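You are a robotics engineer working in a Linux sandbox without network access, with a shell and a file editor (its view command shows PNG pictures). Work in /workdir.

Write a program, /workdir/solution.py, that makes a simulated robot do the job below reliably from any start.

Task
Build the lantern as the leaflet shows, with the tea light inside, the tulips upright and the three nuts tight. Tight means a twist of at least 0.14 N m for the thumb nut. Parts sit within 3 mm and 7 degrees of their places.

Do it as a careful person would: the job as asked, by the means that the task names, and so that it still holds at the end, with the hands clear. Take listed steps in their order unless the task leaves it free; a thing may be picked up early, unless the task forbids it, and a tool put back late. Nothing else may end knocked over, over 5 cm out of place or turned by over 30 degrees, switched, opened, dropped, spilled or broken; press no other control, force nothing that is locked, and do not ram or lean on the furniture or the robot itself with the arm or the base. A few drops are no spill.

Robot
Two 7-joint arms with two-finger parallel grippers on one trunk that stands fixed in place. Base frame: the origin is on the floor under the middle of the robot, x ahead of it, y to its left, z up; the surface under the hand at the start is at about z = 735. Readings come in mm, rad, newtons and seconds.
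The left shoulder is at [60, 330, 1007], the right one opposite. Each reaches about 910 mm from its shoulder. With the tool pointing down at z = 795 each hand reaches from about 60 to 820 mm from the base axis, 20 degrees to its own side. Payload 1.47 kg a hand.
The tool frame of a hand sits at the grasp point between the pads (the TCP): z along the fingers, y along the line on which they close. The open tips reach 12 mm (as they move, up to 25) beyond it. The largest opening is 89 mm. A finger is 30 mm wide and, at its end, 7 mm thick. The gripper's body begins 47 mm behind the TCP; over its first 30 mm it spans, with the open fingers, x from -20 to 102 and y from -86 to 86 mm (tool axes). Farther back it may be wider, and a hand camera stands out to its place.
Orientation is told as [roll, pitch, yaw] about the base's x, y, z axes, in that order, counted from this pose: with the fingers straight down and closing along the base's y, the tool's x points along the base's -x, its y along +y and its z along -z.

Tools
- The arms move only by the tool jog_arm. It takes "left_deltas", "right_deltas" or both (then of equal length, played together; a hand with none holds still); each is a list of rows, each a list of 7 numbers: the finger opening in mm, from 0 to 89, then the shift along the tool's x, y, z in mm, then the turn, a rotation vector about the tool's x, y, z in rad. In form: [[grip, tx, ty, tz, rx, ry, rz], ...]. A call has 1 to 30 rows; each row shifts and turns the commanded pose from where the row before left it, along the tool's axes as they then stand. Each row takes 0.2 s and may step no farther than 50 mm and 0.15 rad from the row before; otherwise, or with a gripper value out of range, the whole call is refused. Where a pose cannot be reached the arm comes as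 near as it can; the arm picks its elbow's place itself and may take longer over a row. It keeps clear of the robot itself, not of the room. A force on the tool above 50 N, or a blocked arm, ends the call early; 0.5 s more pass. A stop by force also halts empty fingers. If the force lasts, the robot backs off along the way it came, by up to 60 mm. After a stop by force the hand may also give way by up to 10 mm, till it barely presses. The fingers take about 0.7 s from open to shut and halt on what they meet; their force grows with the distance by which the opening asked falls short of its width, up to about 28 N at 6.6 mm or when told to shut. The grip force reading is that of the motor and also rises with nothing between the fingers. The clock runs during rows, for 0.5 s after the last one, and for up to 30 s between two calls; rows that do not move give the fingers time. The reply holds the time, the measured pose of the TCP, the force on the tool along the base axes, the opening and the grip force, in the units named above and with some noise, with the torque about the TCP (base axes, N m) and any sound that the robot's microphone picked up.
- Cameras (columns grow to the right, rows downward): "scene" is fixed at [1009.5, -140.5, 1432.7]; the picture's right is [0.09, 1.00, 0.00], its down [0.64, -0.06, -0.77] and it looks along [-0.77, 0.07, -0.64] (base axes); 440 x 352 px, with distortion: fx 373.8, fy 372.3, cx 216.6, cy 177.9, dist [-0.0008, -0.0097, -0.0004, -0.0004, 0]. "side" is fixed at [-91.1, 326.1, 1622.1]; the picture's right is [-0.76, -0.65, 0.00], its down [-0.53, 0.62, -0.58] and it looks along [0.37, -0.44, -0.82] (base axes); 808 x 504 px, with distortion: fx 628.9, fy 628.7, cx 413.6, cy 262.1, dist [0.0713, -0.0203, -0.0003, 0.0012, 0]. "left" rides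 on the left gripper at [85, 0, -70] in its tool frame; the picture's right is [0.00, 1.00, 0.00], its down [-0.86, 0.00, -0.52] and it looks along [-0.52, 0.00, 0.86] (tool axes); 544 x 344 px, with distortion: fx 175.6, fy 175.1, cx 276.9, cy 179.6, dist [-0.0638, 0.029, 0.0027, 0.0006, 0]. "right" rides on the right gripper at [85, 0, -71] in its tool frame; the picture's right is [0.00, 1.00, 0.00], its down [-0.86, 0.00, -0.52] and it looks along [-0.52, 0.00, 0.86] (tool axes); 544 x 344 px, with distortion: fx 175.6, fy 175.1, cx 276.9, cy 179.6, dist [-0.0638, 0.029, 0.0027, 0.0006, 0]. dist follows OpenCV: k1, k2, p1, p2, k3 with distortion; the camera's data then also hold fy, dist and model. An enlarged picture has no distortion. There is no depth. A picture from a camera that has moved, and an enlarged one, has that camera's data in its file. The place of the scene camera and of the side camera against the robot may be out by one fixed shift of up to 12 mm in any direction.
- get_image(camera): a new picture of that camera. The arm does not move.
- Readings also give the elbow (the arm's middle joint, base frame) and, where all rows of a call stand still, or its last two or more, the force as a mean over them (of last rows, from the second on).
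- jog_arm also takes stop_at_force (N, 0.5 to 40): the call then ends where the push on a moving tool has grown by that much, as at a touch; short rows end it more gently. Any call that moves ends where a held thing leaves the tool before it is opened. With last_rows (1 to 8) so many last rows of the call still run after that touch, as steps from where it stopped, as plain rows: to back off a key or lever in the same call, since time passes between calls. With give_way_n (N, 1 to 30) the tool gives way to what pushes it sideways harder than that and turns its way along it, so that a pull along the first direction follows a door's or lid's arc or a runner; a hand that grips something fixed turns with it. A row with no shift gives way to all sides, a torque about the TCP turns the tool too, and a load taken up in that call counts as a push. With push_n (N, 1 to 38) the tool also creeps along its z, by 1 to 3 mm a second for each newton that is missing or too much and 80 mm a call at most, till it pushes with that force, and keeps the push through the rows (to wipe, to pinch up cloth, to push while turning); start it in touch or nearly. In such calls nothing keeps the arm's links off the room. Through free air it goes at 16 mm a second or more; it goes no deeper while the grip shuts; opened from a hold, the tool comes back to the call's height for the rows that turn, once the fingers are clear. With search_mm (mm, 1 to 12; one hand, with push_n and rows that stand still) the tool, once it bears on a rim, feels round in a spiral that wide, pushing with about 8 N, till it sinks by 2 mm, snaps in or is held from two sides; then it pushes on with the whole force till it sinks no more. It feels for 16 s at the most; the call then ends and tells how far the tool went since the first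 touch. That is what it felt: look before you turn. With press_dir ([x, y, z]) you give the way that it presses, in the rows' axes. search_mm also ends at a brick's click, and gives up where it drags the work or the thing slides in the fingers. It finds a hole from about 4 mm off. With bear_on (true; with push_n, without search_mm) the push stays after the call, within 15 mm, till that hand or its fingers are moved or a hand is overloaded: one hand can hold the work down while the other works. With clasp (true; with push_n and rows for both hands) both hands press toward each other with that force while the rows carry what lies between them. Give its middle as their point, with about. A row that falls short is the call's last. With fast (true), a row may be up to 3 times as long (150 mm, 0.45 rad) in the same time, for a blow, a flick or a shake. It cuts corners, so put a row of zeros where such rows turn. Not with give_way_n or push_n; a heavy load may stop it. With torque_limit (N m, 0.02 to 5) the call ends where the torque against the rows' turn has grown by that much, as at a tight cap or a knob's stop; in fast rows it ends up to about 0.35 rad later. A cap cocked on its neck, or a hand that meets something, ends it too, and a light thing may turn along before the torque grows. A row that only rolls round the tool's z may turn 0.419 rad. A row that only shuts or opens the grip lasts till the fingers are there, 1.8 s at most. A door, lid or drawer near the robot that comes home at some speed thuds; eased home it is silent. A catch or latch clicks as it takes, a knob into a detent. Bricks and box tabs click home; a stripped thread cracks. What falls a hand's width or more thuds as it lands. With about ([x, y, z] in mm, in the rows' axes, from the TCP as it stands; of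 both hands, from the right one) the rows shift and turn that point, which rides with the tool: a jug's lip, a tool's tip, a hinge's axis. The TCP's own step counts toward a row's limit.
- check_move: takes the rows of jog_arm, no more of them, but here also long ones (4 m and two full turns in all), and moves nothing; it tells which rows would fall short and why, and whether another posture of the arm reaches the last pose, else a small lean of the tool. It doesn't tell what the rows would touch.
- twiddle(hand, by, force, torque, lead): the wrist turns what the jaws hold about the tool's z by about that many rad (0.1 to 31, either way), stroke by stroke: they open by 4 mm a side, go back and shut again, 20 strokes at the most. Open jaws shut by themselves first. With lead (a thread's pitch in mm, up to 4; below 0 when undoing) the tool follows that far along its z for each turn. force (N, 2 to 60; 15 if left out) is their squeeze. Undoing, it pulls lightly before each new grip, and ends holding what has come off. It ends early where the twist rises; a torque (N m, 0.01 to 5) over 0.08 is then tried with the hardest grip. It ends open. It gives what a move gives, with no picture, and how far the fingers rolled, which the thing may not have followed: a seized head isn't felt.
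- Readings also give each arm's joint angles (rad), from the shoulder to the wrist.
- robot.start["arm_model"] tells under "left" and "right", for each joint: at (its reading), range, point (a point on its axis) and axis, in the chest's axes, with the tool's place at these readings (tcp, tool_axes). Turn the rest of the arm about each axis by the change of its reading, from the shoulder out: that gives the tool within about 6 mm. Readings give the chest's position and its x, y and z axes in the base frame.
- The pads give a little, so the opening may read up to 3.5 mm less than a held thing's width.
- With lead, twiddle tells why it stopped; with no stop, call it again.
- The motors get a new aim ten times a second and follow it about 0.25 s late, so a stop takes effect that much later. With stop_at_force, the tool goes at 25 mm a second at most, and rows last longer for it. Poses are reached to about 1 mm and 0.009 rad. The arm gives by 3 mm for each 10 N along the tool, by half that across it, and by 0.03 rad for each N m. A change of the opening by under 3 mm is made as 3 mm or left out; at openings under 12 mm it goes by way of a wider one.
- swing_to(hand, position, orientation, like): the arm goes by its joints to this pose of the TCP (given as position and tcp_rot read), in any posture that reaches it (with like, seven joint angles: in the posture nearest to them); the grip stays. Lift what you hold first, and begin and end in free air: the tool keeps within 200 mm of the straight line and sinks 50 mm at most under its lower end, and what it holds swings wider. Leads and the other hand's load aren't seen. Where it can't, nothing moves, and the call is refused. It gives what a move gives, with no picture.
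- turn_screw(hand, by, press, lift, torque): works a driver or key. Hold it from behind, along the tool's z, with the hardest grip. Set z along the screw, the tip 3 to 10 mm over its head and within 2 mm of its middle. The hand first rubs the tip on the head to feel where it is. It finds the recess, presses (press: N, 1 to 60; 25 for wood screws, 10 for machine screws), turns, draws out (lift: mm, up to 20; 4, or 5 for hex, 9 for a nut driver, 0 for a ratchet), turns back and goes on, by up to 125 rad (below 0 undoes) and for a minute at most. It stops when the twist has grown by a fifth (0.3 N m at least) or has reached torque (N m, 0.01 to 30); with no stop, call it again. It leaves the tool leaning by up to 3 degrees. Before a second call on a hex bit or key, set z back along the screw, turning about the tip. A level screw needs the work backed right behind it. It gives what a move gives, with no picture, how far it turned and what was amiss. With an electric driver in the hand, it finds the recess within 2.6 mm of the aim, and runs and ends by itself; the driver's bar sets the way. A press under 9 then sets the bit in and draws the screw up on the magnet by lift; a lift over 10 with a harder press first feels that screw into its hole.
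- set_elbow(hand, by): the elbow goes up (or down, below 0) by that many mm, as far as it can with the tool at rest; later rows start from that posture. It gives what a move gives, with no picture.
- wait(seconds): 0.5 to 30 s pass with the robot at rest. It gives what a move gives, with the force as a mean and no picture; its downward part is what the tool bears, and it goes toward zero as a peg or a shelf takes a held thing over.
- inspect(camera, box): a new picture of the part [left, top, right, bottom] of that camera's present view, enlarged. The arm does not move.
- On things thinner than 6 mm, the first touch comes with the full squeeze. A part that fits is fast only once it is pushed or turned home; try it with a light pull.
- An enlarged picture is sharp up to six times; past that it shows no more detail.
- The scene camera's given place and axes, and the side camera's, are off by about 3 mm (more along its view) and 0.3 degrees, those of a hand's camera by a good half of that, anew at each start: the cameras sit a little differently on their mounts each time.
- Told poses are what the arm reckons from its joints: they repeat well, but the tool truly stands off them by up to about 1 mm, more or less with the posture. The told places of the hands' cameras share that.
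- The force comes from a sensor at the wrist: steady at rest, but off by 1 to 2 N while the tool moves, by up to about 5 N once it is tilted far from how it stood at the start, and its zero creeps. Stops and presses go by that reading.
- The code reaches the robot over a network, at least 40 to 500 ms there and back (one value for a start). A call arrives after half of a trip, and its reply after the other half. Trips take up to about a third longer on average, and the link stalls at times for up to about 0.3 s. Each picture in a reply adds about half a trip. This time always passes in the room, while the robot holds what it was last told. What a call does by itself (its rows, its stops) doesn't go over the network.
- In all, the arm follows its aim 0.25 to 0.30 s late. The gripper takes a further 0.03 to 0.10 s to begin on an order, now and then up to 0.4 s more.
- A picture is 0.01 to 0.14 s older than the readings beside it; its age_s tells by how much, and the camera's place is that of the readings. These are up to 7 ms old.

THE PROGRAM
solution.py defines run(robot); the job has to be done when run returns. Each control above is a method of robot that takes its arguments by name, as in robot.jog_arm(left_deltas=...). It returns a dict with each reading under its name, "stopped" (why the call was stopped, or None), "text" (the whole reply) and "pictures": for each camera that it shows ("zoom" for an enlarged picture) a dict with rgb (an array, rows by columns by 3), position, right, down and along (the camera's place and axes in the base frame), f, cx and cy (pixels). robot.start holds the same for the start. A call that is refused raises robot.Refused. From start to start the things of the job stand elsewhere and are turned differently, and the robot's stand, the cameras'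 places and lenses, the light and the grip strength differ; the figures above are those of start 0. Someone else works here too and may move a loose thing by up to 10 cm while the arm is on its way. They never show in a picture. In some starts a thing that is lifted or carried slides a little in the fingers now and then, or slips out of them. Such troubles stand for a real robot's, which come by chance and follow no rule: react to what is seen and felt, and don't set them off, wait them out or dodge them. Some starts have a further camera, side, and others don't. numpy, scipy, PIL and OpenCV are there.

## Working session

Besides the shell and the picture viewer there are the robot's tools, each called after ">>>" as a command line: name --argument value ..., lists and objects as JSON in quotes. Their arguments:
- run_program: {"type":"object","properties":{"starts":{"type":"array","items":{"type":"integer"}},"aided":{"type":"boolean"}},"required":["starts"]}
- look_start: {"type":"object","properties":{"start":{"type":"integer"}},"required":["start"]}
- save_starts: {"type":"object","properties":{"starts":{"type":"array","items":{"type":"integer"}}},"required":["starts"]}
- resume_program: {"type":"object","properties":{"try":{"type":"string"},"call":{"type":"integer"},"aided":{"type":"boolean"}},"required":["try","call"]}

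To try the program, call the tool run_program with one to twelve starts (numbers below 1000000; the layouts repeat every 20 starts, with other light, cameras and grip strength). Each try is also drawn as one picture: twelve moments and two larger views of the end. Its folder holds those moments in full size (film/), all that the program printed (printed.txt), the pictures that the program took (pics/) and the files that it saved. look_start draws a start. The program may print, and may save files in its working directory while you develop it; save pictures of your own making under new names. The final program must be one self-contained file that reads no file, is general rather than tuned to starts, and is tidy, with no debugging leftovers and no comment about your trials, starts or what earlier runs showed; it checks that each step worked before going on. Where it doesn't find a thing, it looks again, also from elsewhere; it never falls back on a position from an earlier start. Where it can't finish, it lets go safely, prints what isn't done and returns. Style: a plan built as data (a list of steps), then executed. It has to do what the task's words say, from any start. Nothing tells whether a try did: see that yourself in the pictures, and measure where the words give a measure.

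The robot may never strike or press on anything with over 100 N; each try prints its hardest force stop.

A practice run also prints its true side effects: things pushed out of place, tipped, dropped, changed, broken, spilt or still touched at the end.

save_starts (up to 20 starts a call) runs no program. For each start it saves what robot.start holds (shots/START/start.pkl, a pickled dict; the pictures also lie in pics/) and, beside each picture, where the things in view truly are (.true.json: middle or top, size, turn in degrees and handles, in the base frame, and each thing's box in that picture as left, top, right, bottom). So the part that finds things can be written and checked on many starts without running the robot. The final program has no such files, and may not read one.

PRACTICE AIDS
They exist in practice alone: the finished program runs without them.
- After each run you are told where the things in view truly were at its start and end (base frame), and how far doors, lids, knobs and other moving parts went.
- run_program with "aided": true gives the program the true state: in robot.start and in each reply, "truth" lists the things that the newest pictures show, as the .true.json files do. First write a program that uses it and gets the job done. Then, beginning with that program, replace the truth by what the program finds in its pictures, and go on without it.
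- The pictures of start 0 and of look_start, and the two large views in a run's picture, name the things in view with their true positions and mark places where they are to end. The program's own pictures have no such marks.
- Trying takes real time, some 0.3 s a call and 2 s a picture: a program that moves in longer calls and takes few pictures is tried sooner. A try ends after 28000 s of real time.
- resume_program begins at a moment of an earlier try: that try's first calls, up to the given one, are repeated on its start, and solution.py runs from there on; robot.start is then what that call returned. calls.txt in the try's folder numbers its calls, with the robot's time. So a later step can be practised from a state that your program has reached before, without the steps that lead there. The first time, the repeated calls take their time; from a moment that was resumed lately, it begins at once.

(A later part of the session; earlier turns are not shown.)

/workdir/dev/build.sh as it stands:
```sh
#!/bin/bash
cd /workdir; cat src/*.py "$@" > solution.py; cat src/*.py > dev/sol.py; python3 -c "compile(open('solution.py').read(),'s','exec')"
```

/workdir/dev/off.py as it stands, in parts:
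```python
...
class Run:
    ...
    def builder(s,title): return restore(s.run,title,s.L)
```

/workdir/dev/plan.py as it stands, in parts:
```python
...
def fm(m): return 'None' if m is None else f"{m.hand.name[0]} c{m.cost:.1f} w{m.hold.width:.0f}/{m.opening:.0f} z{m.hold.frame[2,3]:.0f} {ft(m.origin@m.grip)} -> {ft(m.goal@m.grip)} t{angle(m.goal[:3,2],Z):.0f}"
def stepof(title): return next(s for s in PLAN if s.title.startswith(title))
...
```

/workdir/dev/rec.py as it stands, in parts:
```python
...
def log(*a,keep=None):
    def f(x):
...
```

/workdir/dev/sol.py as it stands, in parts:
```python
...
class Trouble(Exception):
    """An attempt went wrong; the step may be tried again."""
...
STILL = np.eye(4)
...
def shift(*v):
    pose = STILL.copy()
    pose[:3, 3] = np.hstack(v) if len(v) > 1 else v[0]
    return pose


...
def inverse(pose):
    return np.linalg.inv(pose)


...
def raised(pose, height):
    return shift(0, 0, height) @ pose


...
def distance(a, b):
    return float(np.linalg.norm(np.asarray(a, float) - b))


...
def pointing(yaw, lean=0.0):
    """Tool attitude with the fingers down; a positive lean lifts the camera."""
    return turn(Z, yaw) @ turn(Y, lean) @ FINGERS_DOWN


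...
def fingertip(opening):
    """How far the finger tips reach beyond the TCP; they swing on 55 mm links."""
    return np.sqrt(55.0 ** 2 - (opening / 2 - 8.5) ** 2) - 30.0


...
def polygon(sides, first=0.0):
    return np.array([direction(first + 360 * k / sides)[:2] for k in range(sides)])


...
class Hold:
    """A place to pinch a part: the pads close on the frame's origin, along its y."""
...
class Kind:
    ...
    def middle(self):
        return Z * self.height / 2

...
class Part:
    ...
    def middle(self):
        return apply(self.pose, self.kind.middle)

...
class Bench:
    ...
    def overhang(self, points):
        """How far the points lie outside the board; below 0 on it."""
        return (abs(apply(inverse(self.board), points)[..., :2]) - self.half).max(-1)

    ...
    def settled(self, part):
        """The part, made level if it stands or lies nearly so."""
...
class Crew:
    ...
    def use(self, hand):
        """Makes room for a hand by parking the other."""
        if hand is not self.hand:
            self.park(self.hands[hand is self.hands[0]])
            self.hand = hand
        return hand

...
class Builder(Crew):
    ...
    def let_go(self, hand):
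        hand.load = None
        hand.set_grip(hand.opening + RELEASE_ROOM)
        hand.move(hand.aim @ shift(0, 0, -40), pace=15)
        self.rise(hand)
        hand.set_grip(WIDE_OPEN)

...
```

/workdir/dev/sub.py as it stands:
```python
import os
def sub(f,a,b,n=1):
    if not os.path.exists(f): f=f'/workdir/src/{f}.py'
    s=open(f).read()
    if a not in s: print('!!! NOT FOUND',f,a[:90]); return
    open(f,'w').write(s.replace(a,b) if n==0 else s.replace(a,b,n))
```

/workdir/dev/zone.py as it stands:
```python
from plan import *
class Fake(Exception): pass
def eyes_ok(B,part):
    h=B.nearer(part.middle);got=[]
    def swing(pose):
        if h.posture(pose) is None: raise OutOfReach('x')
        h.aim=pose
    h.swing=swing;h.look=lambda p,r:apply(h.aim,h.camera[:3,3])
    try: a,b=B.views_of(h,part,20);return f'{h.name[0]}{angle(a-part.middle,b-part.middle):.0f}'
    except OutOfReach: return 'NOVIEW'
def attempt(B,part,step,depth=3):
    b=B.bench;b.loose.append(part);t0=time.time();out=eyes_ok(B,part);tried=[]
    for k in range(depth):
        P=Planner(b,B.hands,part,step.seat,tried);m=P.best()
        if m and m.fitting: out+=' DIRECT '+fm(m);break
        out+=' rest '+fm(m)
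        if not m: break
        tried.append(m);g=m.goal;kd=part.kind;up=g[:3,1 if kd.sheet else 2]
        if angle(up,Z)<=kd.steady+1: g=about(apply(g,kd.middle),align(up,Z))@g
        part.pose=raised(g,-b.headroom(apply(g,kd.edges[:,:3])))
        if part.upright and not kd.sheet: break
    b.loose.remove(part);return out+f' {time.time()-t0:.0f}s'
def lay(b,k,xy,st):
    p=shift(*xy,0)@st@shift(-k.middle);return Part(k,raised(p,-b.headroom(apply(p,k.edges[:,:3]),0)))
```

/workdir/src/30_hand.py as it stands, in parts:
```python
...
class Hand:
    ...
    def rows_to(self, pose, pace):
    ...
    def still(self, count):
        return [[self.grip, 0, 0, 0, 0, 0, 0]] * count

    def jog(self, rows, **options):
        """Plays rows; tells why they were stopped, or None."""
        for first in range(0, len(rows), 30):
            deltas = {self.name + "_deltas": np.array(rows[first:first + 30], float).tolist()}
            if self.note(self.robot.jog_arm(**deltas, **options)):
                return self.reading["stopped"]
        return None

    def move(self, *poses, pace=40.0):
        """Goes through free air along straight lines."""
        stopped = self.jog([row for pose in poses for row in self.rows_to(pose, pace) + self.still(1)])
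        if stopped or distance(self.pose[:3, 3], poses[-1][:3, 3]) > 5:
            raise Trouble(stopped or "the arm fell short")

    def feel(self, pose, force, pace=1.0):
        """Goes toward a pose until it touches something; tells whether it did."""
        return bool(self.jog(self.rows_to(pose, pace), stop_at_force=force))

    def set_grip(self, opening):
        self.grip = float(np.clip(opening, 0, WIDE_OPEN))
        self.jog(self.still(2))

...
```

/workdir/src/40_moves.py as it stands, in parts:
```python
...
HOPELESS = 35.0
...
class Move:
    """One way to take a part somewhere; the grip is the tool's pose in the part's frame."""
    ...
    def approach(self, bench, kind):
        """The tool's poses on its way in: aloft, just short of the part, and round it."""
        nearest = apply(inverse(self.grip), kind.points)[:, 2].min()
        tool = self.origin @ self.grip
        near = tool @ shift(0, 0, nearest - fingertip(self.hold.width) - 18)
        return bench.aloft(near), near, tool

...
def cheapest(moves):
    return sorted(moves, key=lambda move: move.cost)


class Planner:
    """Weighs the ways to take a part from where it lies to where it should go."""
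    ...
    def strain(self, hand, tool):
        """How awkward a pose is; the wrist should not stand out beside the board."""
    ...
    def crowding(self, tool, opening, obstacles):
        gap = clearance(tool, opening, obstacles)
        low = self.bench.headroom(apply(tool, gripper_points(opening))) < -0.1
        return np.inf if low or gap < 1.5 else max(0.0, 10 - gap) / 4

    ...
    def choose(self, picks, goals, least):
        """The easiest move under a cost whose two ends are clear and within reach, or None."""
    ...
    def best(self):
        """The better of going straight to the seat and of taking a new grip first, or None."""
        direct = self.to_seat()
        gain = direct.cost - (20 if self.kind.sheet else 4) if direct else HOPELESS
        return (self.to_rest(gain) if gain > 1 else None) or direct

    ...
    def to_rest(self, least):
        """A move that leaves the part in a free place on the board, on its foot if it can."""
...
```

```bash
cd /workdir; ls dev; grep -l states.pkl dev/*.py; cat > /tmp/e3.py <<'E'
from sub import sub
sub('30_hand','''        self.set_grip(width - 8)
''','''        self.set_grip(width - 8)
        if self.opening > width - 5:
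            self.set_grip(0)
''')
sub('00_head','from scipy.spatial.transform','from scipy.spatial.distance import cdist\nfrom scipy.spatial.transform')
sub('40_moves','HOPELESS = 35.0','HOPELESS = 35.0\nDRAG = Hold(STILL, 0, 0)')
sub('40_moves','''        return (self.to_rest(gain) if gain > 1 else None) or direct
''','''        return (self.to_rest(gain) if gain > 1 else None) or direct or self.to_open()
''')
sub('40_moves','''        return self.choose(self.picks(fitting=False), goals, least)
''','''        return self.choose(self.picks(fitting=False), goals, least)

    def to_open(self):
        """A move that drags a hemmed-in part toward free room, under the shut finger tips."""
        part, bench = self.part, self.bench
        obstacles = bench.obstacles(part, part.middle)
        picks, goals = [], []
        for hand, yaw, lean in product(self.hands, range(0, 360, 30), (0, -20, 20, 40)):
            tool = shift(part.middle + 12 * Z) @ pointing(yaw, lean) @ shift(0, 0, -fingertip(0))
            cost = self.crowding(tool, 0, obstacles) + self.strain(hand, tool)
            picks.append(Move(cost, hand, DRAG, 0, inverse(part.pose) @ tool, part.pose, False))
        for step in 60 * np.pad(polygon(18), [(0, 0), (0, 1)]):
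            gaps = [cdist(part.points + share * step, obstacles).min(1) for share in (0.3, 0.6, 1)]
            away = distance(part.middle + step, bench.lantern[:3, 3])
            cost = (30 * np.exp(-np.array(gaps) / 8).mean() + max(0.0, 250 - away) / 20
                    + max(0.0, bench.overhang(part.middle + step) + 25) / 3)
            goals.append((cost, shift(step) @ part.pose))
        return self.choose(cheapest(picks), lambda pick: goals, HOPELESS)
''')
sub('50_build','''    def pick(self, part, move):
        """Takes a part up, after a last look that it is still there."""
        hand, kind, width = self.use(move.hand), part.kind, move.hold.width
        part.pose = move.origin
        aloft, near, tool = move.approach(self.bench, kind)
''','''    def reach_for(self, part, move):
        """Brings the fingers to a part, after a last look that it is still there."""
        hand, kind = self.use(move.hand), part.kind
        part.pose = move.origin
        aloft, near, tool = move.approach(self.bench, kind)
''')
sub('50_build','''        edge_on = width < 3
        if not edge_on and''','''        hidden = move.hold.width < 3
        if not hidden and''')
sub('50_build','''            raise Trouble("the fingers met something on their way down")
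''','''            raise Trouble("the fingers met something on their way down")

    def drag(self, part, move):
        hand = move.hand
        hand.feel(raised(hand.aim, -20), 3)
        log('drag', hand.pose, hand.force)
        rows = hand.rows_to(move.goal @ inverse(move.origin) @ hand.aim, 3)
        hand.jog(hand.still(3) + rows, push_n=5, press_dir=hand.downward)
        log('dragged', hand.pose, hand.force)
        self.let_go(hand)
        part.pose = move.goal

    def pick(self, part, move):
        """Shuts the fingers on a part and draws it up."""
        hand, width, tool = move.hand, move.hold.width, move.origin @ move.grip
''')
sub('50_build','''            self.pick(part, move)
            if move.fitting:
''','''            self.reach_for(part, move)
            if move.hold is DRAG:
                self.drag(part, move)
                continue
            self.pick(part, move)
            if move.fitting:
''')
sub('50_build','''        for _ in range(4):
            for part in self.find''','''        for _ in range(5):
            for part in self.find''')
E
if ! grep -q "def to_open" src/40_moves.py; then dev/py /tmp/e3.py; fi; dev/build.sh dev/rec.py; cat > /tmp/a.py <<'E'
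from zone import *
R=Run('015_start8');B=R.builder('blue panel 3');b=B.bench
name,p0,p1=R.K[716][1];part=b.settled(Part(K[name],p1));b.loose=[p for p in b.loose if p.kind is not part.kind]+[part]
print([(p.kind.name,p.middle.round()) for p in b.loose])
t0=time.time();m=Planner(b,B.hands,part,stepof('blue panel 3').seat,[]).best();print(fm(m),time.time()-t0)
part.pose=m.goal
t0=time.time();m=Planner(b,B.hands,part,stepof('blue panel 3').seat,[]).best();print(fm(m),time.time()-t0)
part.pose=m.goal
t0=time.time();m=Planner(b,B.hands,part,stepof('blue panel 3').seat,[]).best();print(fm(m),time.time()-t0)
E
timeout 500 dev/py /tmp/a.py
```

```text
build.sh
drop.py
lib0.py
meas.py
mont.py
off.py
plan.py
py
rec.py
show.sh
sol.py
stock.py
sub.py
t1.py
t2.py
t3.py
t4.py
vis.py
zone.py
dev/off.py
dev/rec.py
[('yellow panel', array([525., 428., 786.])), ('ring', array([480., -97., 751.])), ('yellow panel', array([420., 347., 785.])), ('yellow panel', array([355., 427., 787.])), ('nut', array([ 266., -148.,  748.])), ('nut', array([ 527., -344.,  745.])), ('blue panel', array([550., 174., 750.]))]
l c12.6 w0/0 z0 [545. 181. 785.] y120 l20 -> [535. 241. 785.] y120 l20 t93 7.265071630477905
l c5.9 w51/71 z40 [540. 233. 774.] y142 l27 -> [ 351. -213.  780.] y150 l15 t105 9.625731706619263
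r c21.6 w51/71 z62 [ 377. -228.  771.] y330 l60 -> [484. 126. 882.] y60 l45 t0 5.83222222328186
```

```bash
cd /workdir; df -h . | tail -1; du -sh runs; dev/build.sh dev/rec.py; grep -c INJECTED solution.py; cat > dev/names.py <<'E'
# crude undefined-name check
import ast,builtins,sys,symtable
src=open(sys.argv[1]).read();top=symtable.symtable(src,'s','exec')
defined={s.get_name() for s in top.get_symbols() if s.is_assigned() or s.is_imported() or s.is_namespace()}|set(dir(builtins));used=set()
def walk(t):
    for s in t.get_symbols():
        if s.is_referenced() and (s.is_global() or t is top):
            used.add(s.get_name())
            if s.get_name() not in defined: print('undefined',s.get_name(),'in',t.get_name())
    for c in t.get_children(): walk(c)
walk(top);print('unused',sorted(defined-used-set(dir(builtins))))
tree=ast.parse(src);attrs={n.attr for n in ast.walk(tree) if isinstance(n,ast.Attribute)}
print('unused methods',[f.name for c in tree.body if isinstance(c,ast.ClassDef) for f in c.body if isinstance(f,ast.FunctionDef) and f.name not in attrs and f.name[:2]!='__'])
E
python3 dev/names.py solution.py
```

```text
/dev/vda        252G  3.4G   78G   5% /
1.9G	runs
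0
undefined _R in log
undefined _R in true_offset
undefined _R in scene_zoom
undefined _R in _carry
unused ['SLOT', 'THREAD', 'TIGHTEN', 'corner', 'scene_zoom', 'side']
unused methods []
```

>>> run_program --starts '[3,6,9,11,12,13,14,15,16,18,19,28]' --aided true

```text
start 3: the program ran to its end; ended at 3202 s after 1514 calls; force stops 1, the hardest at 50 N; side effects: none; picture: runs/016_start3/film.png
truly, at the start (base frame, mm): candle cup middle [309.0, -196.0, 753.0], turned 1.0 degrees; tea light middle [270.0, -91.0, 757.0], turned 68.0 degrees; corner post middle [280.0, 78.0, 789.0], turned -90.0 degrees; corner post middle [300.0, 128.0, 789.0], turned -90.0 degrees; corner post middle [365.0, 78.0, 789.0], turned -90.0 degrees; corner post middle [385.0, 128.0, 789.0], turned -90.0 degrees; corner post middle [450.0, 78.0, 789.0], turned -90.0 degrees; corner post middle [470.0, 128.0, 789.0], turned -90.0 degrees; blue tulip panel middle [286.0, 198.0, 786.0], turned -90.0 degrees; yellow tulip panel middle [306.0, 278.0, 786.0], turned -90.0 degrees; blue tulip panel middle [391.0, 278.0, 786.0], turned -90.0 degrees; yellow tulip panel middle [371.0, 198.0, 786.0], turned -90.0 degrees; blue tulip panel middle [456.0, 198.0, 786.0], turned -90.0 degrees; yellow tulip panel middle [476.0, 278.0, 786.0], turned -90.0 degrees; top ring middle [430.0, -247.0, 751.0], turned -90.0 degrees; lantern roof middle [376.0, -409.0, 772.0], turned 21.0 degrees
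truly, at the end (base frame, mm): candle cup middle [417.0, -54.0, 805.0], turned 4.0 degrees; tea light middle [417.0, -54.0, 811.0], turned 73.0 degrees; corner post middle [472.0, -86.0, 805.0], turned -150.0 degrees; corner post middle [472.0, -23.0, 805.0], turned -90.0 degrees; corner post middle [364.0, -23.0, 805.0], turned -88.0 degrees; corner post middle [364.0, -84.0, 805.0], turned -93.0 degrees; corner post middle [418.0, 8.0, 805.0], turned -90.0 degrees; corner post middle [417.0, -116.0, 805.0], turned -91.0 degrees; blue tulip panel middle [365.0, -54.0, 806.0], turned -90.0 degrees; yellow tulip panel middle [472.0, -54.0, 806.0], turned -91.0 degrees; blue tulip panel middle [445.0, -101.0, 806.0], turned -151.0 degrees; yellow tulip panel middle [392.0, -7.0, 806.0], turned -149.0 degrees; blue tulip panel middle [445.0, -7.0, 806.0], turned -31.0 degrees; yellow tulip panel middle [391.0, -100.0, 806.0], turned -30.0 degrees; top ring middle [418.0, -54.0, 851.0], turned 30.0 degrees; lantern roof middle [374.0, -410.0, 772.0], turned 21.0 degrees
top ring: it slipped out of the fingers
top ring: it is not in its place
top ring: it is not in its place
top ring: it slipped out of the fingers
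nut 1 on its rod: it sits askew
nut 2 on its rod: it is not in its place
nut 3 on its rod: it is not in its place
nut 3 on its rod: it is not in its place
nut 3 on its rod: it is not in its place
nut 3 on its rod: it slipped out of the fingers
nut 3 on its rod: it slipped out of the fingers
nut 3 on its rod: no nut is to be seen where the fingers can get at it
nut 3 on its rod: it slipped out of the fingers
Not done: nut 3 on its rod, nut 1 tight, nut 2 tight, nut 3 tight, nut 1 still tight, nut 2 still tight, roof

start 6: the program ran to its end; ended at 1878 s after 868 calls; force stops 0; side effects: none; picture: runs/016_start6/film.png
truly, at the start (base frame, mm): candle cup middle [269.0, 116.0, 751.0], turned -27.0 degrees; tea light middle [337.0, 60.0, 757.0], turned 24.0 degrees; corner post middle [330.0, 178.0, 789.0], turned -90.0 degrees; corner post middle [350.0, 228.0, 789.0], turned -90.0 degrees; corner post middle [415.0, 178.0, 789.0], turned -90.0 degrees; corner post middle [435.0, 228.0, 789.0], turned -90.0 degrees; corner post middle [500.0, 178.0, 789.0], turned -90.0 degrees; corner post middle [520.0, 228.0, 789.0], turned -90.0 degrees; blue tulip panel middle [336.0, 298.0, 786.0], turned -90.0 degrees; yellow tulip panel middle [356.0, 378.0, 786.0], turned -90.0 degrees; blue tulip panel middle [441.0, 378.0, 786.0], turned -90.0 degrees; yellow tulip panel middle [421.0, 298.0, 786.0], turned -90.0 degrees; blue tulip panel middle [506.0, 298.0, 786.0], turned -90.0 degrees; yellow tulip panel middle [526.0, 378.0, 786.0], turned -90.0 degrees; top ring middle [480.0, -147.0, 751.0], turned -90.0 degrees; lantern roof middle [461.0, -385.0, 767.0], turned -169.0 degrees
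truly, at the end (base frame, mm): candle cup middle [469.0, 48.0, 805.0], turned -82.0 degrees; tea light middle [469.0, 47.0, 811.0], turned -7.0 degrees; corner post middle [523.0, 17.0, 805.0], turned -90.0 degrees; corner post middle [524.0, 79.0, 805.0], turned -151.0 degrees; corner post middle [416.0, 79.0, 805.0], turned -89.0 degrees; corner post middle [416.0, 18.0, 805.0], turned -150.0 degrees; corner post middle [469.0, 110.0, 805.0], turned -92.0 degrees; corner post middle [470.0, -14.0, 805.0], turned -150.0 degrees; blue tulip panel middle [497.0, 95.0, 806.0], turned -30.0 degrees; yellow tulip panel middle [524.0, 48.0, 806.0], turned -90.0 degrees; blue tulip panel middle [496.0, 1.0, 806.0], turned -150.0 degrees; yellow tulip panel middle [442.0, 95.0, 806.0], turned -150.0 degrees; blue tulip panel middle [416.0, 49.0, 806.0], turned -90.0 degrees; yellow tulip panel middle [444.0, 2.0, 806.0], turned -30.0 degrees; top ring middle [470.0, 49.0, 851.0], turned -90.0 degrees; lantern roof middle [471.0, 49.0, 873.0], turned -76.0 degrees
nut 1 on its rod: it has been moved

start 9: the program ran to its end; ended at 1887 s after 842 calls; force stops 0; side effects: none; picture: runs/016_start9/film.png
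truly, at the start (base frame, mm): candle cup middle [280.0, -152.0, 753.0], turned -90.0 degrees; tea light middle [290.0, -51.0, 757.0], turned -175.0 degrees; corner post middle [280.0, 128.0, 789.0], turned -90.0 degrees; corner post middle [300.0, 178.0, 789.0], turned -90.0 degrees; corner post middle [365.0, 128.0, 789.0], turned -90.0 degrees; corner post middle [385.0, 178.0, 789.0], turned -90.0 degrees; corner post middle [450.0, 128.0, 789.0], turned -90.0 degrees; corner post middle [470.0, 178.0, 789.0], turned -90.0 degrees; blue tulip panel middle [286.0, 248.0, 786.0], turned -90.0 degrees; yellow tulip panel middle [306.0, 328.0, 786.0], turned -90.0 degrees; blue tulip panel middle [391.0, 328.0, 786.0], turned -90.0 degrees; yellow tulip panel middle [371.0, 248.0, 786.0], turned -90.0 degrees; blue tulip panel middle [456.0, 248.0, 786.0], turned -90.0 degrees; yellow tulip panel middle [476.0, 328.0, 786.0], turned -90.0 degrees; top ring middle [393.0, -186.0, 751.0], turned 97.0 degrees; lantern roof middle [308.0, -417.0, 769.0], turned -14.0 degrees
truly, at the end (base frame, mm): candle cup middle [420.0, -2.0, 805.0], turned -120.0 degrees; tea light middle [420.0, -2.0, 811.0], turned -116.0 degrees; corner post middle [473.0, -32.0, 805.0], turned -91.0 degrees; corner post middle [474.0, 29.0, 805.0], turned -93.0 degrees; corner post middle [366.0, 30.0, 805.0], turned -89.0 degrees; corner post middle [366.0, -32.0, 805.0], turned -151.0 degrees; corner post middle [420.0, 61.0, 805.0], turned -91.0 degrees; corner post middle [419.0, -64.0, 805.0], turned -150.0 degrees; blue tulip panel middle [446.0, -48.0, 806.0], turned -150.0 degrees; yellow tulip panel middle [473.0, -2.0, 806.0], turned -90.0 degrees; blue tulip panel middle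 [448.0, 45.0, 806.0], turned -30.0 degrees; yellow tulip panel middle [392.0, 46.0, 806.0], turned -150.0 degrees; blue tulip panel middle [366.0, -1.0, 806.0], turned -90.0 degrees; yellow tulip panel middle [393.0, -48.0, 806.0], turned -30.0 degrees; top ring middle [420.0, -1.0, 851.0], turned 90.0 degrees; lantern roof middle [421.0, -1.0, 873.0], turned 36.0 degrees
nut 1 on its rod: it slipped out of the fingers

start 11: the program ran to its end; ended at 1879 s after 856 calls; force stops 0; side effects: none; picture: runs/016_start11/film.png
truly, at the start (base frame, mm): candle cup middle [380.0, -102.0, 753.0], turned -90.0 degrees; tea light middle [393.0, 1.0, 757.0], turned -80.0 degrees; corner post middle [380.0, 178.0, 789.0], turned -90.0 degrees; corner post middle [400.0, 228.0, 789.0], turned -90.0 degrees; corner post middle [465.0, 178.0, 789.0], turned -90.0 degrees; corner post middle [485.0, 228.0, 789.0], turned -90.0 degrees; corner post middle [550.0, 178.0, 789.0], turned -90.0 degrees; corner post middle [570.0, 228.0, 789.0], turned -90.0 degrees; blue tulip panel middle [386.0, 298.0, 786.0], turned -90.0 degrees; yellow tulip panel middle [406.0, 378.0, 786.0], turned -90.0 degrees; blue tulip panel middle [491.0, 378.0, 786.0], turned -90.0 degrees; yellow tulip panel middle [471.0, 298.0, 786.0], turned -90.0 degrees; blue tulip panel middle [556.0, 298.0, 786.0], turned -90.0 degrees; yellow tulip panel middle [576.0, 378.0, 786.0], turned -90.0 degrees; top ring middle [530.0, -147.0, 751.0], turned -90.0 degrees; lantern roof middle [544.0, -328.0, 772.0], turned -109.0 degrees
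truly, at the end (base frame, mm): candle cup middle [520.0, 49.0, 805.0], turned -75.0 degrees; tea light middle [521.0, 48.0, 811.0], turned -5.0 degrees; corner post middle [574.0, 17.0, 805.0], turned -90.0 degrees; corner post middle [573.0, 80.0, 805.0], turned -150.0 degrees; corner post middle [466.0, 79.0, 805.0], turned -89.0 degrees; corner post middle [466.0, 17.0, 805.0], turned -149.0 degrees; corner post middle [519.0, 111.0, 805.0], turned -90.0 degrees; corner post middle [521.0, -13.0, 805.0], turned -90.0 degrees; blue tulip panel middle [547.0, 2.0, 806.0], turned -150.0 degrees; yellow tulip panel middle [574.0, 49.0, 806.0], turned -90.0 degrees; blue tulip panel middle [546.0, 95.0, 806.0], turned -30.0 degrees; yellow tulip panel middle [492.0, 95.0, 806.0], turned -149.0 degrees; blue tulip panel middle [466.0, 48.0, 806.0], turned -89.0 degrees; yellow tulip panel middle [493.0, 2.0, 806.0], turned -29.0 degrees; top ring middle [520.0, 49.0, 851.0], turned -90.0 degrees; lantern roof middle [520.0, 48.0, 873.0], turned -64.0 degrees

start 12: the program ran to its end; ended at 1869 s after 834 calls; force stops 0; side effects: none; picture: runs/016_start12/film.png
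truly, at the start (base frame, mm): candle cup middle [218.0, -21.0, 750.0], turned 68.0 degrees; tea light middle [246.0, 62.0, 757.0], turned 64.0 degrees; corner post middle [280.0, 228.0, 789.0], turned -90.0 degrees; corner post middle [300.0, 278.0, 789.0], turned -90.0 degrees; corner post middle [365.0, 228.0, 789.0], turned -90.0 degrees; corner post middle [385.0, 278.0, 789.0], turned -90.0 degrees; corner post middle [450.0, 228.0, 789.0], turned -90.0 degrees; corner post middle [470.0, 278.0, 789.0], turned -90.0 degrees; blue tulip panel middle [286.0, 348.0, 786.0], turned -90.0 degrees; yellow tulip panel middle [306.0, 428.0, 786.0], turned -90.0 degrees; blue tulip panel middle [391.0, 428.0, 786.0], turned -90.0 degrees; yellow tulip panel middle [371.0, 348.0, 786.0], turned -90.0 degrees; blue tulip panel middle [456.0, 348.0, 786.0], turned -90.0 degrees; yellow tulip panel middle [476.0, 428.0, 786.0], turned -90.0 degrees; top ring middle [430.0, -97.0, 751.0], turned -90.0 degrees; lantern roof middle [405.0, -237.0, 772.0], turned -90.0 degrees
truly, at the end (base frame, mm): candle cup middle [420.0, 97.0, 805.0], turned 123.0 degrees; tea light middle [420.0, 96.0, 811.0], turned 70.0 degrees; corner post middle [473.0, 66.0, 805.0], turned -90.0 degrees; corner post middle [473.0, 128.0, 805.0], turned -148.0 degrees; corner post middle [366.0, 129.0, 805.0], turned -92.0 degrees; corner post middle [366.0, 67.0, 805.0], turned -151.0 degrees; corner post middle [421.0, 159.0, 805.0], turned -90.0 degrees; corner post middle [420.0, 35.0, 805.0], turned -150.0 degrees; blue tulip panel middle [447.0, 50.0, 806.0], turned -150.0 degrees; yellow tulip panel middle [473.0, 97.0, 806.0], turned -90.0 degrees; blue tulip panel middle [447.0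, 143.0, 806.0], turned -31.0 degrees; yellow tulip panel middle [394.0, 144.0, 806.0], turned -151.0 degrees; blue tulip panel middle [366.0, 98.0, 806.0], turned -90.0 degrees; yellow tulip panel middle [392.0, 51.0, 806.0], turned -31.0 degrees; top ring middle [420.0, 98.0, 851.0], turned -90.0 degrees; lantern roof middle [421.0, 98.0, 873.0], turned -60.0 degrees

start 13: the program ran to its end; ended at 4080 s after 973 calls; force stops 0; side effects: none; picture: runs/016_start13/film.png
truly, at the start (base frame, mm): candle cup middle [367.0, -143.0, 753.0], turned -164.0 degrees; tea light middle [294.0, -19.0, 757.0], turned -92.0 degrees; corner post middle [330.0, 128.0, 789.0], turned -90.0 degrees; corner post middle [350.0, 178.0, 789.0], turned -90.0 degrees; corner post middle [415.0, 128.0, 789.0], turned -90.0 degrees; corner post middle [435.0, 178.0, 789.0], turned -90.0 degrees; corner post middle [500.0, 128.0, 789.0], turned -90.0 degrees; corner post middle [520.0, 178.0, 789.0], turned -90.0 degrees; blue tulip panel middle [336.0, 248.0, 786.0], turned -90.0 degrees; yellow tulip panel middle [356.0, 328.0, 786.0], turned -90.0 degrees; blue tulip panel middle [441.0, 328.0, 786.0], turned -90.0 degrees; yellow tulip panel middle [421.0, 248.0, 786.0], turned -90.0 degrees; blue tulip panel middle [506.0, 248.0, 786.0], turned -90.0 degrees; yellow tulip panel middle [526.0, 328.0, 786.0], turned -90.0 degrees; top ring middle [476.0, -214.0, 751.0], turned 92.0 degrees; lantern roof middle [496.0, -418.0, 769.0], turned -4.0 degrees
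truly, at the end (base frame, mm): candle cup middle [470.0, -3.0, 805.0], turned -138.0 degrees; tea light middle [470.0, -4.0, 811.0], turned -93.0 degrees; corner post middle [524.0, -33.0, 805.0], turned -93.0 degrees; corner post middle [524.0, 29.0, 805.0], turned -90.0 degrees; corner post middle [416.0, 29.0, 805.0], turned -89.0 degrees; corner post middle [416.0, -33.0, 805.0], turned -150.0 degrees; corner post middle [470.0, 60.0, 805.0], turned -92.0 degrees; corner post middle [470.0, -64.0, 805.0], turned -149.0 degrees; blue tulip panel middle [417.0, -2.0, 806.0], turned -90.0 degrees; yellow tulip panel middle [525.0, -2.0, 806.0], turned -90.0 degrees; blue tulip panel middle [497.0, 45.0, 806.0], turned -30.0 degrees; yellow tulip panel middle [443.0, 46.0, 806.0], turned -150.0 degrees; blue tulip panel middle [497.0, -48.0, 806.0], turned -150.0 degrees; yellow tulip panel middle [444.0, -48.0, 806.0], turned -30.0 degrees; top ring middle [470.0, -1.0, 851.0], turned 150.0 degrees; lantern roof middle [496.0, -427.0, 767.0], turned -5.0 degrees
cup on the pedestal: it slipped out of the fingers
post 6: it slipped out of the fingers
post 6: it is not in its place
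nut 1 on its rod: it slipped out of the fingers
nut 1 on its rod: it is not in its place
nut 1 tight: it does not get tight
nut 1 tight: it does not get tight
nut 1 tight: it does not get tight
nut 1 tight: it does not get tight
nut 1 tight: it does not get tight
nut 1 tight: it does not get tight
nut 1 tight: it does not get tight
Not done: nut 1 tight, nut 2 tight, nut 3 tight, nut 1 still tight, nut 2 still tight, roof

start 14: the program ran to its end; ended at 1850 s after 899 calls; force stops 0; side effects: none; picture: runs/016_start14/film.png
truly, at the start (base frame, mm): candle cup middle [327.0, 73.0, 753.0], turned -114.0 degrees; tea light middle [398.0, 69.0, 757.0], turned -73.0 degrees; corner post middle [380.0, 228.0, 789.0], turned -90.0 degrees; corner post middle [400.0, 278.0, 789.0], turned -90.0 degrees; corner post middle [465.0, 228.0, 789.0], turned -90.0 degrees; corner post middle [485.0, 278.0, 789.0], turned -90.0 degrees; corner post middle [550.0, 228.0, 789.0], turned -90.0 degrees; corner post middle [570.0, 278.0, 789.0], turned -90.0 degrees; blue tulip panel middle [386.0, 348.0, 786.0], turned -90.0 degrees; yellow tulip panel middle [406.0, 428.0, 786.0], turned -90.0 degrees; blue tulip panel middle [491.0, 428.0, 786.0], turned -90.0 degrees; yellow tulip panel middle [471.0, 348.0, 786.0], turned -90.0 degrees; blue tulip panel middle [556.0, 348.0, 786.0], turned -90.0 degrees; yellow tulip panel middle [576.0, 428.0, 786.0], turned -90.0 degrees; top ring middle [530.0, -97.0, 751.0], turned -90.0 degrees; lantern roof middle [581.0, -262.0, 772.0], turned -27.0 degrees
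truly, at the end (base frame, mm): candle cup middle [520.0, 98.0, 805.0], turned -151.0 degrees; tea light middle [521.0, 97.0, 811.0], turned -104.0 degrees; corner post middle [573.0, 66.0, 805.0], turned -88.0 degrees; corner post middle [574.0, 129.0, 805.0], turned -91.0 degrees; corner post middle [467.0, 129.0, 805.0], turned -89.0 degrees; corner post middle [467.0, 67.0, 805.0], turned -150.0 degrees; corner post middle [521.0, 160.0, 805.0], turned -150.0 degrees; corner post middle [520.0, 35.0, 805.0], turned -91.0 degrees; blue tulip panel middle [547.0, 145.0, 806.0], turned -31.0 degrees; yellow tulip panel middle [573.0, 98.0, 806.0], turned -90.0 degrees; blue tulip panel middle [547.0, 51.0, 806.0], turned -150.0 degrees; yellow tulip panel middle [494.0, 144.0, 806.0], turned 29.0 degrees; blue tulip panel middle [467.0, 98.0, 806.0], turned -90.0 degrees; yellow tulip panel middle [494.0, 52.0, 806.0], turned -31.0 degrees; top ring middle [520.0, 98.0, 851.0], turned -90.0 degrees; lantern roof middle [521.0, 98.0, 873.0], turned -12.0 degrees
post 4: it slipped out of the fingers
post 4: it is not in its place

start 15: the program ran to its end; ended at 2045 s after 834 calls; force stops 0; side effects: none; picture: runs/016_start15/film.png
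truly, at the start (base frame, mm): candle cup middle [303.0, -193.0, 753.0], turned -7.0 degrees; tea light middle [345.0, -29.0, 757.0], turned 118.0 degrees; corner post middle [330.0, 78.0, 789.0], turned -90.0 degrees; corner post middle [350.0, 128.0, 789.0], turned -90.0 degrees; corner post middle [415.0, 78.0, 789.0], turned -90.0 degrees; corner post middle [435.0, 128.0, 789.0], turned -90.0 degrees; corner post middle [500.0, 78.0, 789.0], turned -90.0 degrees; corner post middle [520.0, 128.0, 789.0], turned -90.0 degrees; blue tulip panel middle [336.0, 198.0, 786.0], turned -90.0 degrees; yellow tulip panel middle [356.0, 278.0, 786.0], turned -90.0 degrees; blue tulip panel middle [441.0, 278.0, 786.0], turned -90.0 degrees; yellow tulip panel middle [421.0, 198.0, 786.0], turned -90.0 degrees; blue tulip panel middle [506.0, 198.0, 786.0], turned -90.0 degrees; yellow tulip panel middle [526.0, 278.0, 786.0], turned -90.0 degrees; top ring middle [480.0, -247.0, 751.0], turned -90.0 degrees; lantern roof middle [463.0, -416.0, 772.0], turned 8.0 degrees
truly, at the end (base frame, mm): candle cup middle [471.0, -52.0, 805.0], turned 23.0 degrees; tea light middle [470.0, -52.0, 811.0], turned 163.0 degrees; corner post middle [525.0, -83.0, 805.0], turned -89.0 degrees; corner post middle [524.0, -22.0, 805.0], turned -90.0 degrees; corner post middle [417.0, -22.0, 805.0], turned -91.0 degrees; corner post middle [417.0, -84.0, 805.0], turned -89.0 degrees; corner post middle [470.0, 9.0, 805.0], turned -90.0 degrees; corner post middle [471.0, -115.0, 805.0], turned -90.0 degrees; blue tulip panel middle [498.0, -6.0, 806.0], turned -30.0 degrees; yellow tulip panel middle [525.0, -53.0, 806.0], turned -90.0 degrees; blue tulip panel middle [498.0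, -99.0, 806.0], turned -150.0 degrees; yellow tulip panel middle [444.0, -7.0, 806.0], turned -150.0 degrees; blue tulip panel middle [417.0, -53.0, 806.0], turned -90.0 degrees; yellow tulip panel middle [444.0, -99.0, 806.0], turned -30.0 degrees; top ring middle [471.0, -53.0, 851.0], turned -30.0 degrees; lantern roof middle [471.0, -52.0, 873.0], turned 68.0 degrees

start 16: the program ran to its end; ended at 4341 s after 1121 calls; force stops 0; side effects: none; picture: runs/016_start16/film.png
truly, at the start (base frame, mm): candle cup middle [380.0, -152.0, 753.0], turned -90.0 degrees; tea light middle [345.0, -30.0, 757.0], turned 87.0 degrees; corner post middle [380.0, 128.0, 789.0], turned -90.0 degrees; corner post middle [400.0, 178.0, 789.0], turned -90.0 degrees; corner post middle [465.0, 128.0, 789.0], turned -90.0 degrees; corner post middle [485.0, 178.0, 789.0], turned -90.0 degrees; corner post middle [550.0, 128.0, 789.0], turned -90.0 degrees; corner post middle [570.0, 178.0, 789.0], turned -90.0 degrees; blue tulip panel middle [386.0, 248.0, 786.0], turned -90.0 degrees; yellow tulip panel middle [406.0, 328.0, 786.0], turned -90.0 degrees; blue tulip panel middle [491.0, 328.0, 786.0], turned -90.0 degrees; yellow tulip panel middle [471.0, 248.0, 786.0], turned -90.0 degrees; blue tulip panel middle [556.0, 248.0, 786.0], turned -90.0 degrees; yellow tulip panel middle [576.0, 328.0, 786.0], turned -90.0 degrees; top ring middle [530.0, -197.0, 751.0], turned -90.0 degrees; lantern roof middle [522.0, -428.0, 767.0], turned -39.0 degrees
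truly, at the end (base frame, mm): candle cup middle [521.0, -1.0, 805.0], turned -60.0 degrees; tea light middle [521.0, 0.0, 811.0], turned 103.0 degrees; corner post middle [575.0, -32.0, 805.0], turned -91.0 degrees; corner post middle [574.0, 30.0, 805.0], turned -151.0 degrees; corner post middle [467.0, 30.0, 805.0], turned -89.0 degrees; corner post middle [467.0, -32.0, 805.0], turned -150.0 degrees; corner post middle [521.0, 61.0, 805.0], turned -90.0 degrees; corner post middle [521.0, -63.0, 805.0], turned -150.0 degrees; blue tulip panel middle [547.0, -47.0, 806.0], turned -150.0 degrees; yellow tulip panel middle [495.0, -47.0, 806.0], turned -30.0 degrees; blue tulip panel middle [548.0, 46.0, 806.0], turned -31.0 degrees; yellow tulip panel middle [574.0, -1.0, 806.0], turned 90.0 degrees; blue tulip panel middle [468.0, -1.0, 806.0], turned -90.0 degrees; yellow tulip panel middle [494.0, 46.0, 806.0], turned 30.0 degrees; top ring middle [520.0, -2.0, 851.0], turned -90.0 degrees; lantern roof middle [522.0, -435.0, 767.0], turned -38.0 degrees
yellow panel 1: it slipped out of the fingers
yellow panel 1: it is not in its place
yellow panel 1: it slipped out of the fingers
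yellow panel 1: it is not in its place
yellow panel 3: the arm cannot swing there (it found no way there; nothing moved)
yellow panel 3: it is not in its place
nut 3 tight: it does not get tight
nut 3 tight: it does not get tight
nut 3 tight: it does not get tight
nut 3 tight: it does not get tight
nut 3 tight: it does not get tight
nut 3 tight: it does not get tight
nut 3 tight: it does not get tight
Not done: nut 3 tight, nut 1 still tight, nut 2 still tight, roof

start 18: the program ran to its end; ended at 2077 s after 888 calls; force stops 0; side effects: none; picture: runs/016_start18/film.png
truly, at the start (base frame, mm): candle cup middle [219.0, -17.0, 751.0], turned -176.0 degrees; tea light middle [318.0, -133.0, 757.0], turned 29.0 degrees; corner post middle [280.0, 128.0, 789.0], turned -90.0 degrees; corner post middle [300.0, 178.0, 789.0], turned -90.0 degrees; corner post middle [365.0, 128.0, 789.0], turned -90.0 degrees; corner post middle [385.0, 178.0, 789.0], turned -90.0 degrees; corner post middle [450.0, 128.0, 789.0], turned -90.0 degrees; corner post middle [470.0, 178.0, 789.0], turned -90.0 degrees; blue tulip panel middle [286.0, 248.0, 786.0], turned -90.0 degrees; yellow tulip panel middle [306.0, 328.0, 786.0], turned -90.0 degrees; blue tulip panel middle [391.0, 328.0, 786.0], turned -90.0 degrees; yellow tulip panel middle [371.0, 248.0, 786.0], turned -90.0 degrees; blue tulip panel middle [456.0, 248.0, 786.0], turned -90.0 degrees; yellow tulip panel middle [476.0, 328.0, 786.0], turned -90.0 degrees; top ring middle [430.0, -197.0, 751.0], turned -90.0 degrees; lantern roof middle [405.0, -337.0, 772.0], turned -90.0 degrees
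truly, at the end (base frame, mm): candle cup middle [420.0, -3.0, 805.0], turned -103.0 degrees; tea light middle [419.0, -3.0, 811.0], turned 45.0 degrees; corner post middle [473.0, -33.0, 805.0], turned -88.0 degrees; corner post middle [473.0, 30.0, 805.0], turned -90.0 degrees; corner post middle [366.0, 29.0, 805.0], turned -31.0 degrees; corner post middle [365.0, -33.0, 805.0], turned -90.0 degrees; corner post middle [419.0, 60.0, 805.0], turned -89.0 degrees; corner post middle [420.0, -64.0, 805.0], turned -89.0 degrees; blue tulip panel middle [365.0, -2.0, 806.0], turned -90.0 degrees; yellow tulip panel middle [473.0, -2.0, 806.0], turned -90.0 degrees; blue tulip panel middle [447.0, -49.0, 806.0], turned -150.0 degrees; yellow tulip panel middle [393.0, 44.0, 806.0], turned -150.0 degrees; blue tulip panel middle [446.0, 45.0, 806.0], turned -30.0 degrees; yellow tulip panel middle [392.0, -49.0, 806.0], turned -30.0 degrees; top ring middle [420.0, -1.0, 851.0], turned 150.0 degrees; lantern roof middle [420.0, -1.0, 873.0], turned -45.0 degrees

start 19: the program crashed; ended at 4129 s after 1878 calls; force stops 2, the hardest at 50 N; side effects: none; picture: runs/016_start19/film.png
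truly, at the start (base frame, mm): candle cup middle [363.0, -204.0, 753.0], turned -113.0 degrees; tea light middle [374.0, -47.0, 757.0], turned -173.0 degrees; corner post middle [380.0, 78.0, 789.0], turned -90.0 degrees; corner post middle [400.0, 128.0, 789.0], turned -90.0 degrees; corner post middle [465.0, 78.0, 789.0], turned -90.0 degrees; corner post middle [485.0, 128.0, 789.0], turned -90.0 degrees; corner post middle [550.0, 78.0, 789.0], turned -90.0 degrees; corner post middle [570.0, 128.0, 789.0], turned -90.0 degrees; blue tulip panel middle [386.0, 198.0, 786.0], turned -90.0 degrees; yellow tulip panel middle [406.0, 278.0, 786.0], turned -90.0 degrees; blue tulip panel middle [491.0, 278.0, 786.0], turned -90.0 degrees; yellow tulip panel middle [471.0, 198.0, 786.0], turned -90.0 degrees; blue tulip panel middle [556.0, 198.0, 786.0], turned -90.0 degrees; yellow tulip panel middle [576.0, 278.0, 786.0], turned -90.0 degrees; top ring middle [558.0, -224.0, 751.0], turned 90.0 degrees; lantern roof middle [538.0, -397.0, 772.0], turned -13.0 degrees
truly, at the end (base frame, mm): candle cup middle [520.0, -52.0, 805.0], turned -95.0 degrees; tea light middle [521.0, -52.0, 811.0], turned 144.0 degrees; corner post middle [575.0, -82.0, 805.0], turned -88.0 degrees; corner post middle [573.0, -20.0, 805.0], turned -89.0 degrees; corner post middle [465.0, -22.0, 805.0], turned -90.0 degrees; corner post middle [468.0, -85.0, 805.0], turned -88.0 degrees; corner post middle [519.0, 10.0, 805.0], turned -88.0 degrees; corner post middle [522.0, -115.0, 805.0], turned -148.0 degrees; blue tulip panel middle [467.0, -54.0, 806.0], turned -88.0 degrees; yellow tulip panel middle [574.0, -51.0, 806.0], turned -88.0 degrees; blue tulip panel middle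 [548.0, -99.0, 806.0], turned -148.0 degrees; yellow tulip panel middle [492.0, -7.0, 806.0], turned -149.0 degrees; blue tulip panel middle [546.0, -5.0, 806.0], turned -29.0 degrees; yellow tulip panel middle [494.0, -100.0, 806.0], turned -29.0 degrees; top ring middle [521.0, -52.0, 851.0], turned 151.0 degrees; lantern roof middle [538.0, -397.0, 772.0], turned -13.0 degrees
cup on the pedestal: the arm fell short
cup on the pedestal: it is not in its place
cup on the pedestal: it does not go down into its place
cup on the pedestal: it is not in its place
cup on the pedestal: the arm fell short
cup on the pedestal: it is not in its place
top ring: it slipped out of the fingers
top ring: it sits askew
top ring: the arm fell short
nut 1 on its rod: it is not in its place
nut 1 on its rod: it sits askew
nut 1 on its rod: the arm fell short
nut 1 on its rod: it sits askew
nut 1 on its rod: it slipped out of the fingers
nut 1 on its rod: the arm fell short
nut 1 on its rod: it sits askew
nut 1 on its rod: the arm fell short
nut 2 on its rod: it sits askew
Traceback (most recent call last):
  File "solution.py", line 1936, in run
    try: _run(R)
         ~~~~^^^
  File "solution.py", line 1879, in run
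    undone = list(dropwhile(builder.carry_out, PLAN))
  File "solution.py", line 1931, in _carry
    return _co(self,step)
  File "solution.py", line 1820, in carry_out
    step.action(self, step)
    ~~~~~~~~~~~^^^^^^^^^^^^
  File "solution.py", line 1737, in install
    move = self.fetch(step)
  File "solution.py", line 1725, in fetch
    self.reach_for(part, move)
    ~~~~~~~~~~~~~~^^^^^^^^^^^^
  File "solution.py", line 1612, in reach_for
    log('pick', hand.name, tool, 'hold', kind.holds.index(move.hold), move.opening, 'cost', move.cost, 'to', move.goal @ move.grip)
                                         ~~~~~~~~~~~~~~~~^^^^^^^^^^^
ValueError: Hold(frame=array([[1., 0., 0., 0.],
       [0., 1., 0., 0.],
       [0., 0., 1., 0.],
       [0., 0., 0., 1.]]), width=0, overlap=0, leans=(0,), short=(0,)) is not in list

start 28: the program ran to its end; ended at 2064 s after 1074 calls; force stops 1, the hardest at 50 N; side effects: none; picture: runs/016_start28/film.png
truly, at the start (base frame, mm): candle cup middle [290.0, -60.0, 753.0], turned -18.0 degrees; tea light middle [298.0, 146.0, 757.0], turned 135.0 degrees; corner post middle [330.0, 228.0, 789.0], turned -90.0 degrees; corner post middle [350.0, 278.0, 789.0], turned -90.0 degrees; corner post middle [415.0, 228.0, 789.0], turned -90.0 degrees; corner post middle [435.0, 278.0, 789.0], turned -90.0 degrees; corner post middle [500.0, 228.0, 789.0], turned -90.0 degrees; corner post middle [520.0, 278.0, 789.0], turned -90.0 degrees; blue tulip panel middle [336.0, 348.0, 786.0], turned -90.0 degrees; yellow tulip panel middle [356.0, 428.0, 786.0], turned -90.0 degrees; blue tulip panel middle [441.0, 428.0, 786.0], turned -90.0 degrees; yellow tulip panel middle [421.0, 348.0, 786.0],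 turned -90.0 degrees; blue tulip panel middle [506.0, 348.0, 786.0], turned -90.0 degrees; yellow tulip panel middle [526.0, 428.0, 786.0], turned -90.0 degrees; top ring middle [480.0, -97.0, 751.0], turned -90.0 degrees; lantern roof middle [521.0, -314.0, 770.0], turned 126.0 degrees
truly, at the end (base frame, mm): candle cup middle [470.0, 96.0, 805.0], turned -23.0 degrees; tea light middle [470.0, 97.0, 811.0], turned 113.0 degrees; corner post middle [524.0, 64.0, 805.0], turned -91.0 degrees; corner post middle [524.0, 126.0, 805.0], turned -90.0 degrees; corner post middle [416.0, 126.0, 805.0], turned -88.0 degrees; corner post middle [417.0, 64.0, 805.0], turned -148.0 degrees; corner post middle [470.0, 157.0, 805.0], turned -25.0 degrees; corner post middle [470.0, 34.0, 805.0], turned -151.0 degrees; blue tulip panel middle [416.0, 95.0, 806.0], turned -90.0 degrees; yellow tulip panel middle [443.0, 49.0, 806.0], turned -29.0 degrees; blue tulip panel middle [497.0, 49.0, 806.0], turned -150.0 degrees; yellow tulip panel middle [524.0, 95.0, 806.0], turned -89.0 degrees; blue tulip panel middle [497.0, 142.0, 806.0], turned -31.0 degrees; yellow tulip panel middle [443.0, 141.0, 806.0], turned -150.0 degrees; top ring middle [470.0, 96.0, 851.0], turned -90.0 degrees; lantern roof middle [521.0, -321.0, 769.0], turned 125.0 degrees
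yellow panel 3: it sits askew
yellow panel 3: it sits askew
nut 1 on its rod: it is not in its place
nut 1 on its rod: it slipped out of the fingers
nut 1 on its rod: it slipped out of the fingers
nut 1 on its rod: it slipped out of the fingers
nut 1 on its rod: it slipped out of the fingers
nut 1 on its rod: it slipped out of the fingers
nut 1 on its rod: it slipped out of the fingers
Not done: nut 1 on its rod, nut 2 on its rod, nut 3 on its rod, nut 1 tight, nut 2 tight, nut 3 tight, nut 1 still tight, nut 2 still tight, roof
```

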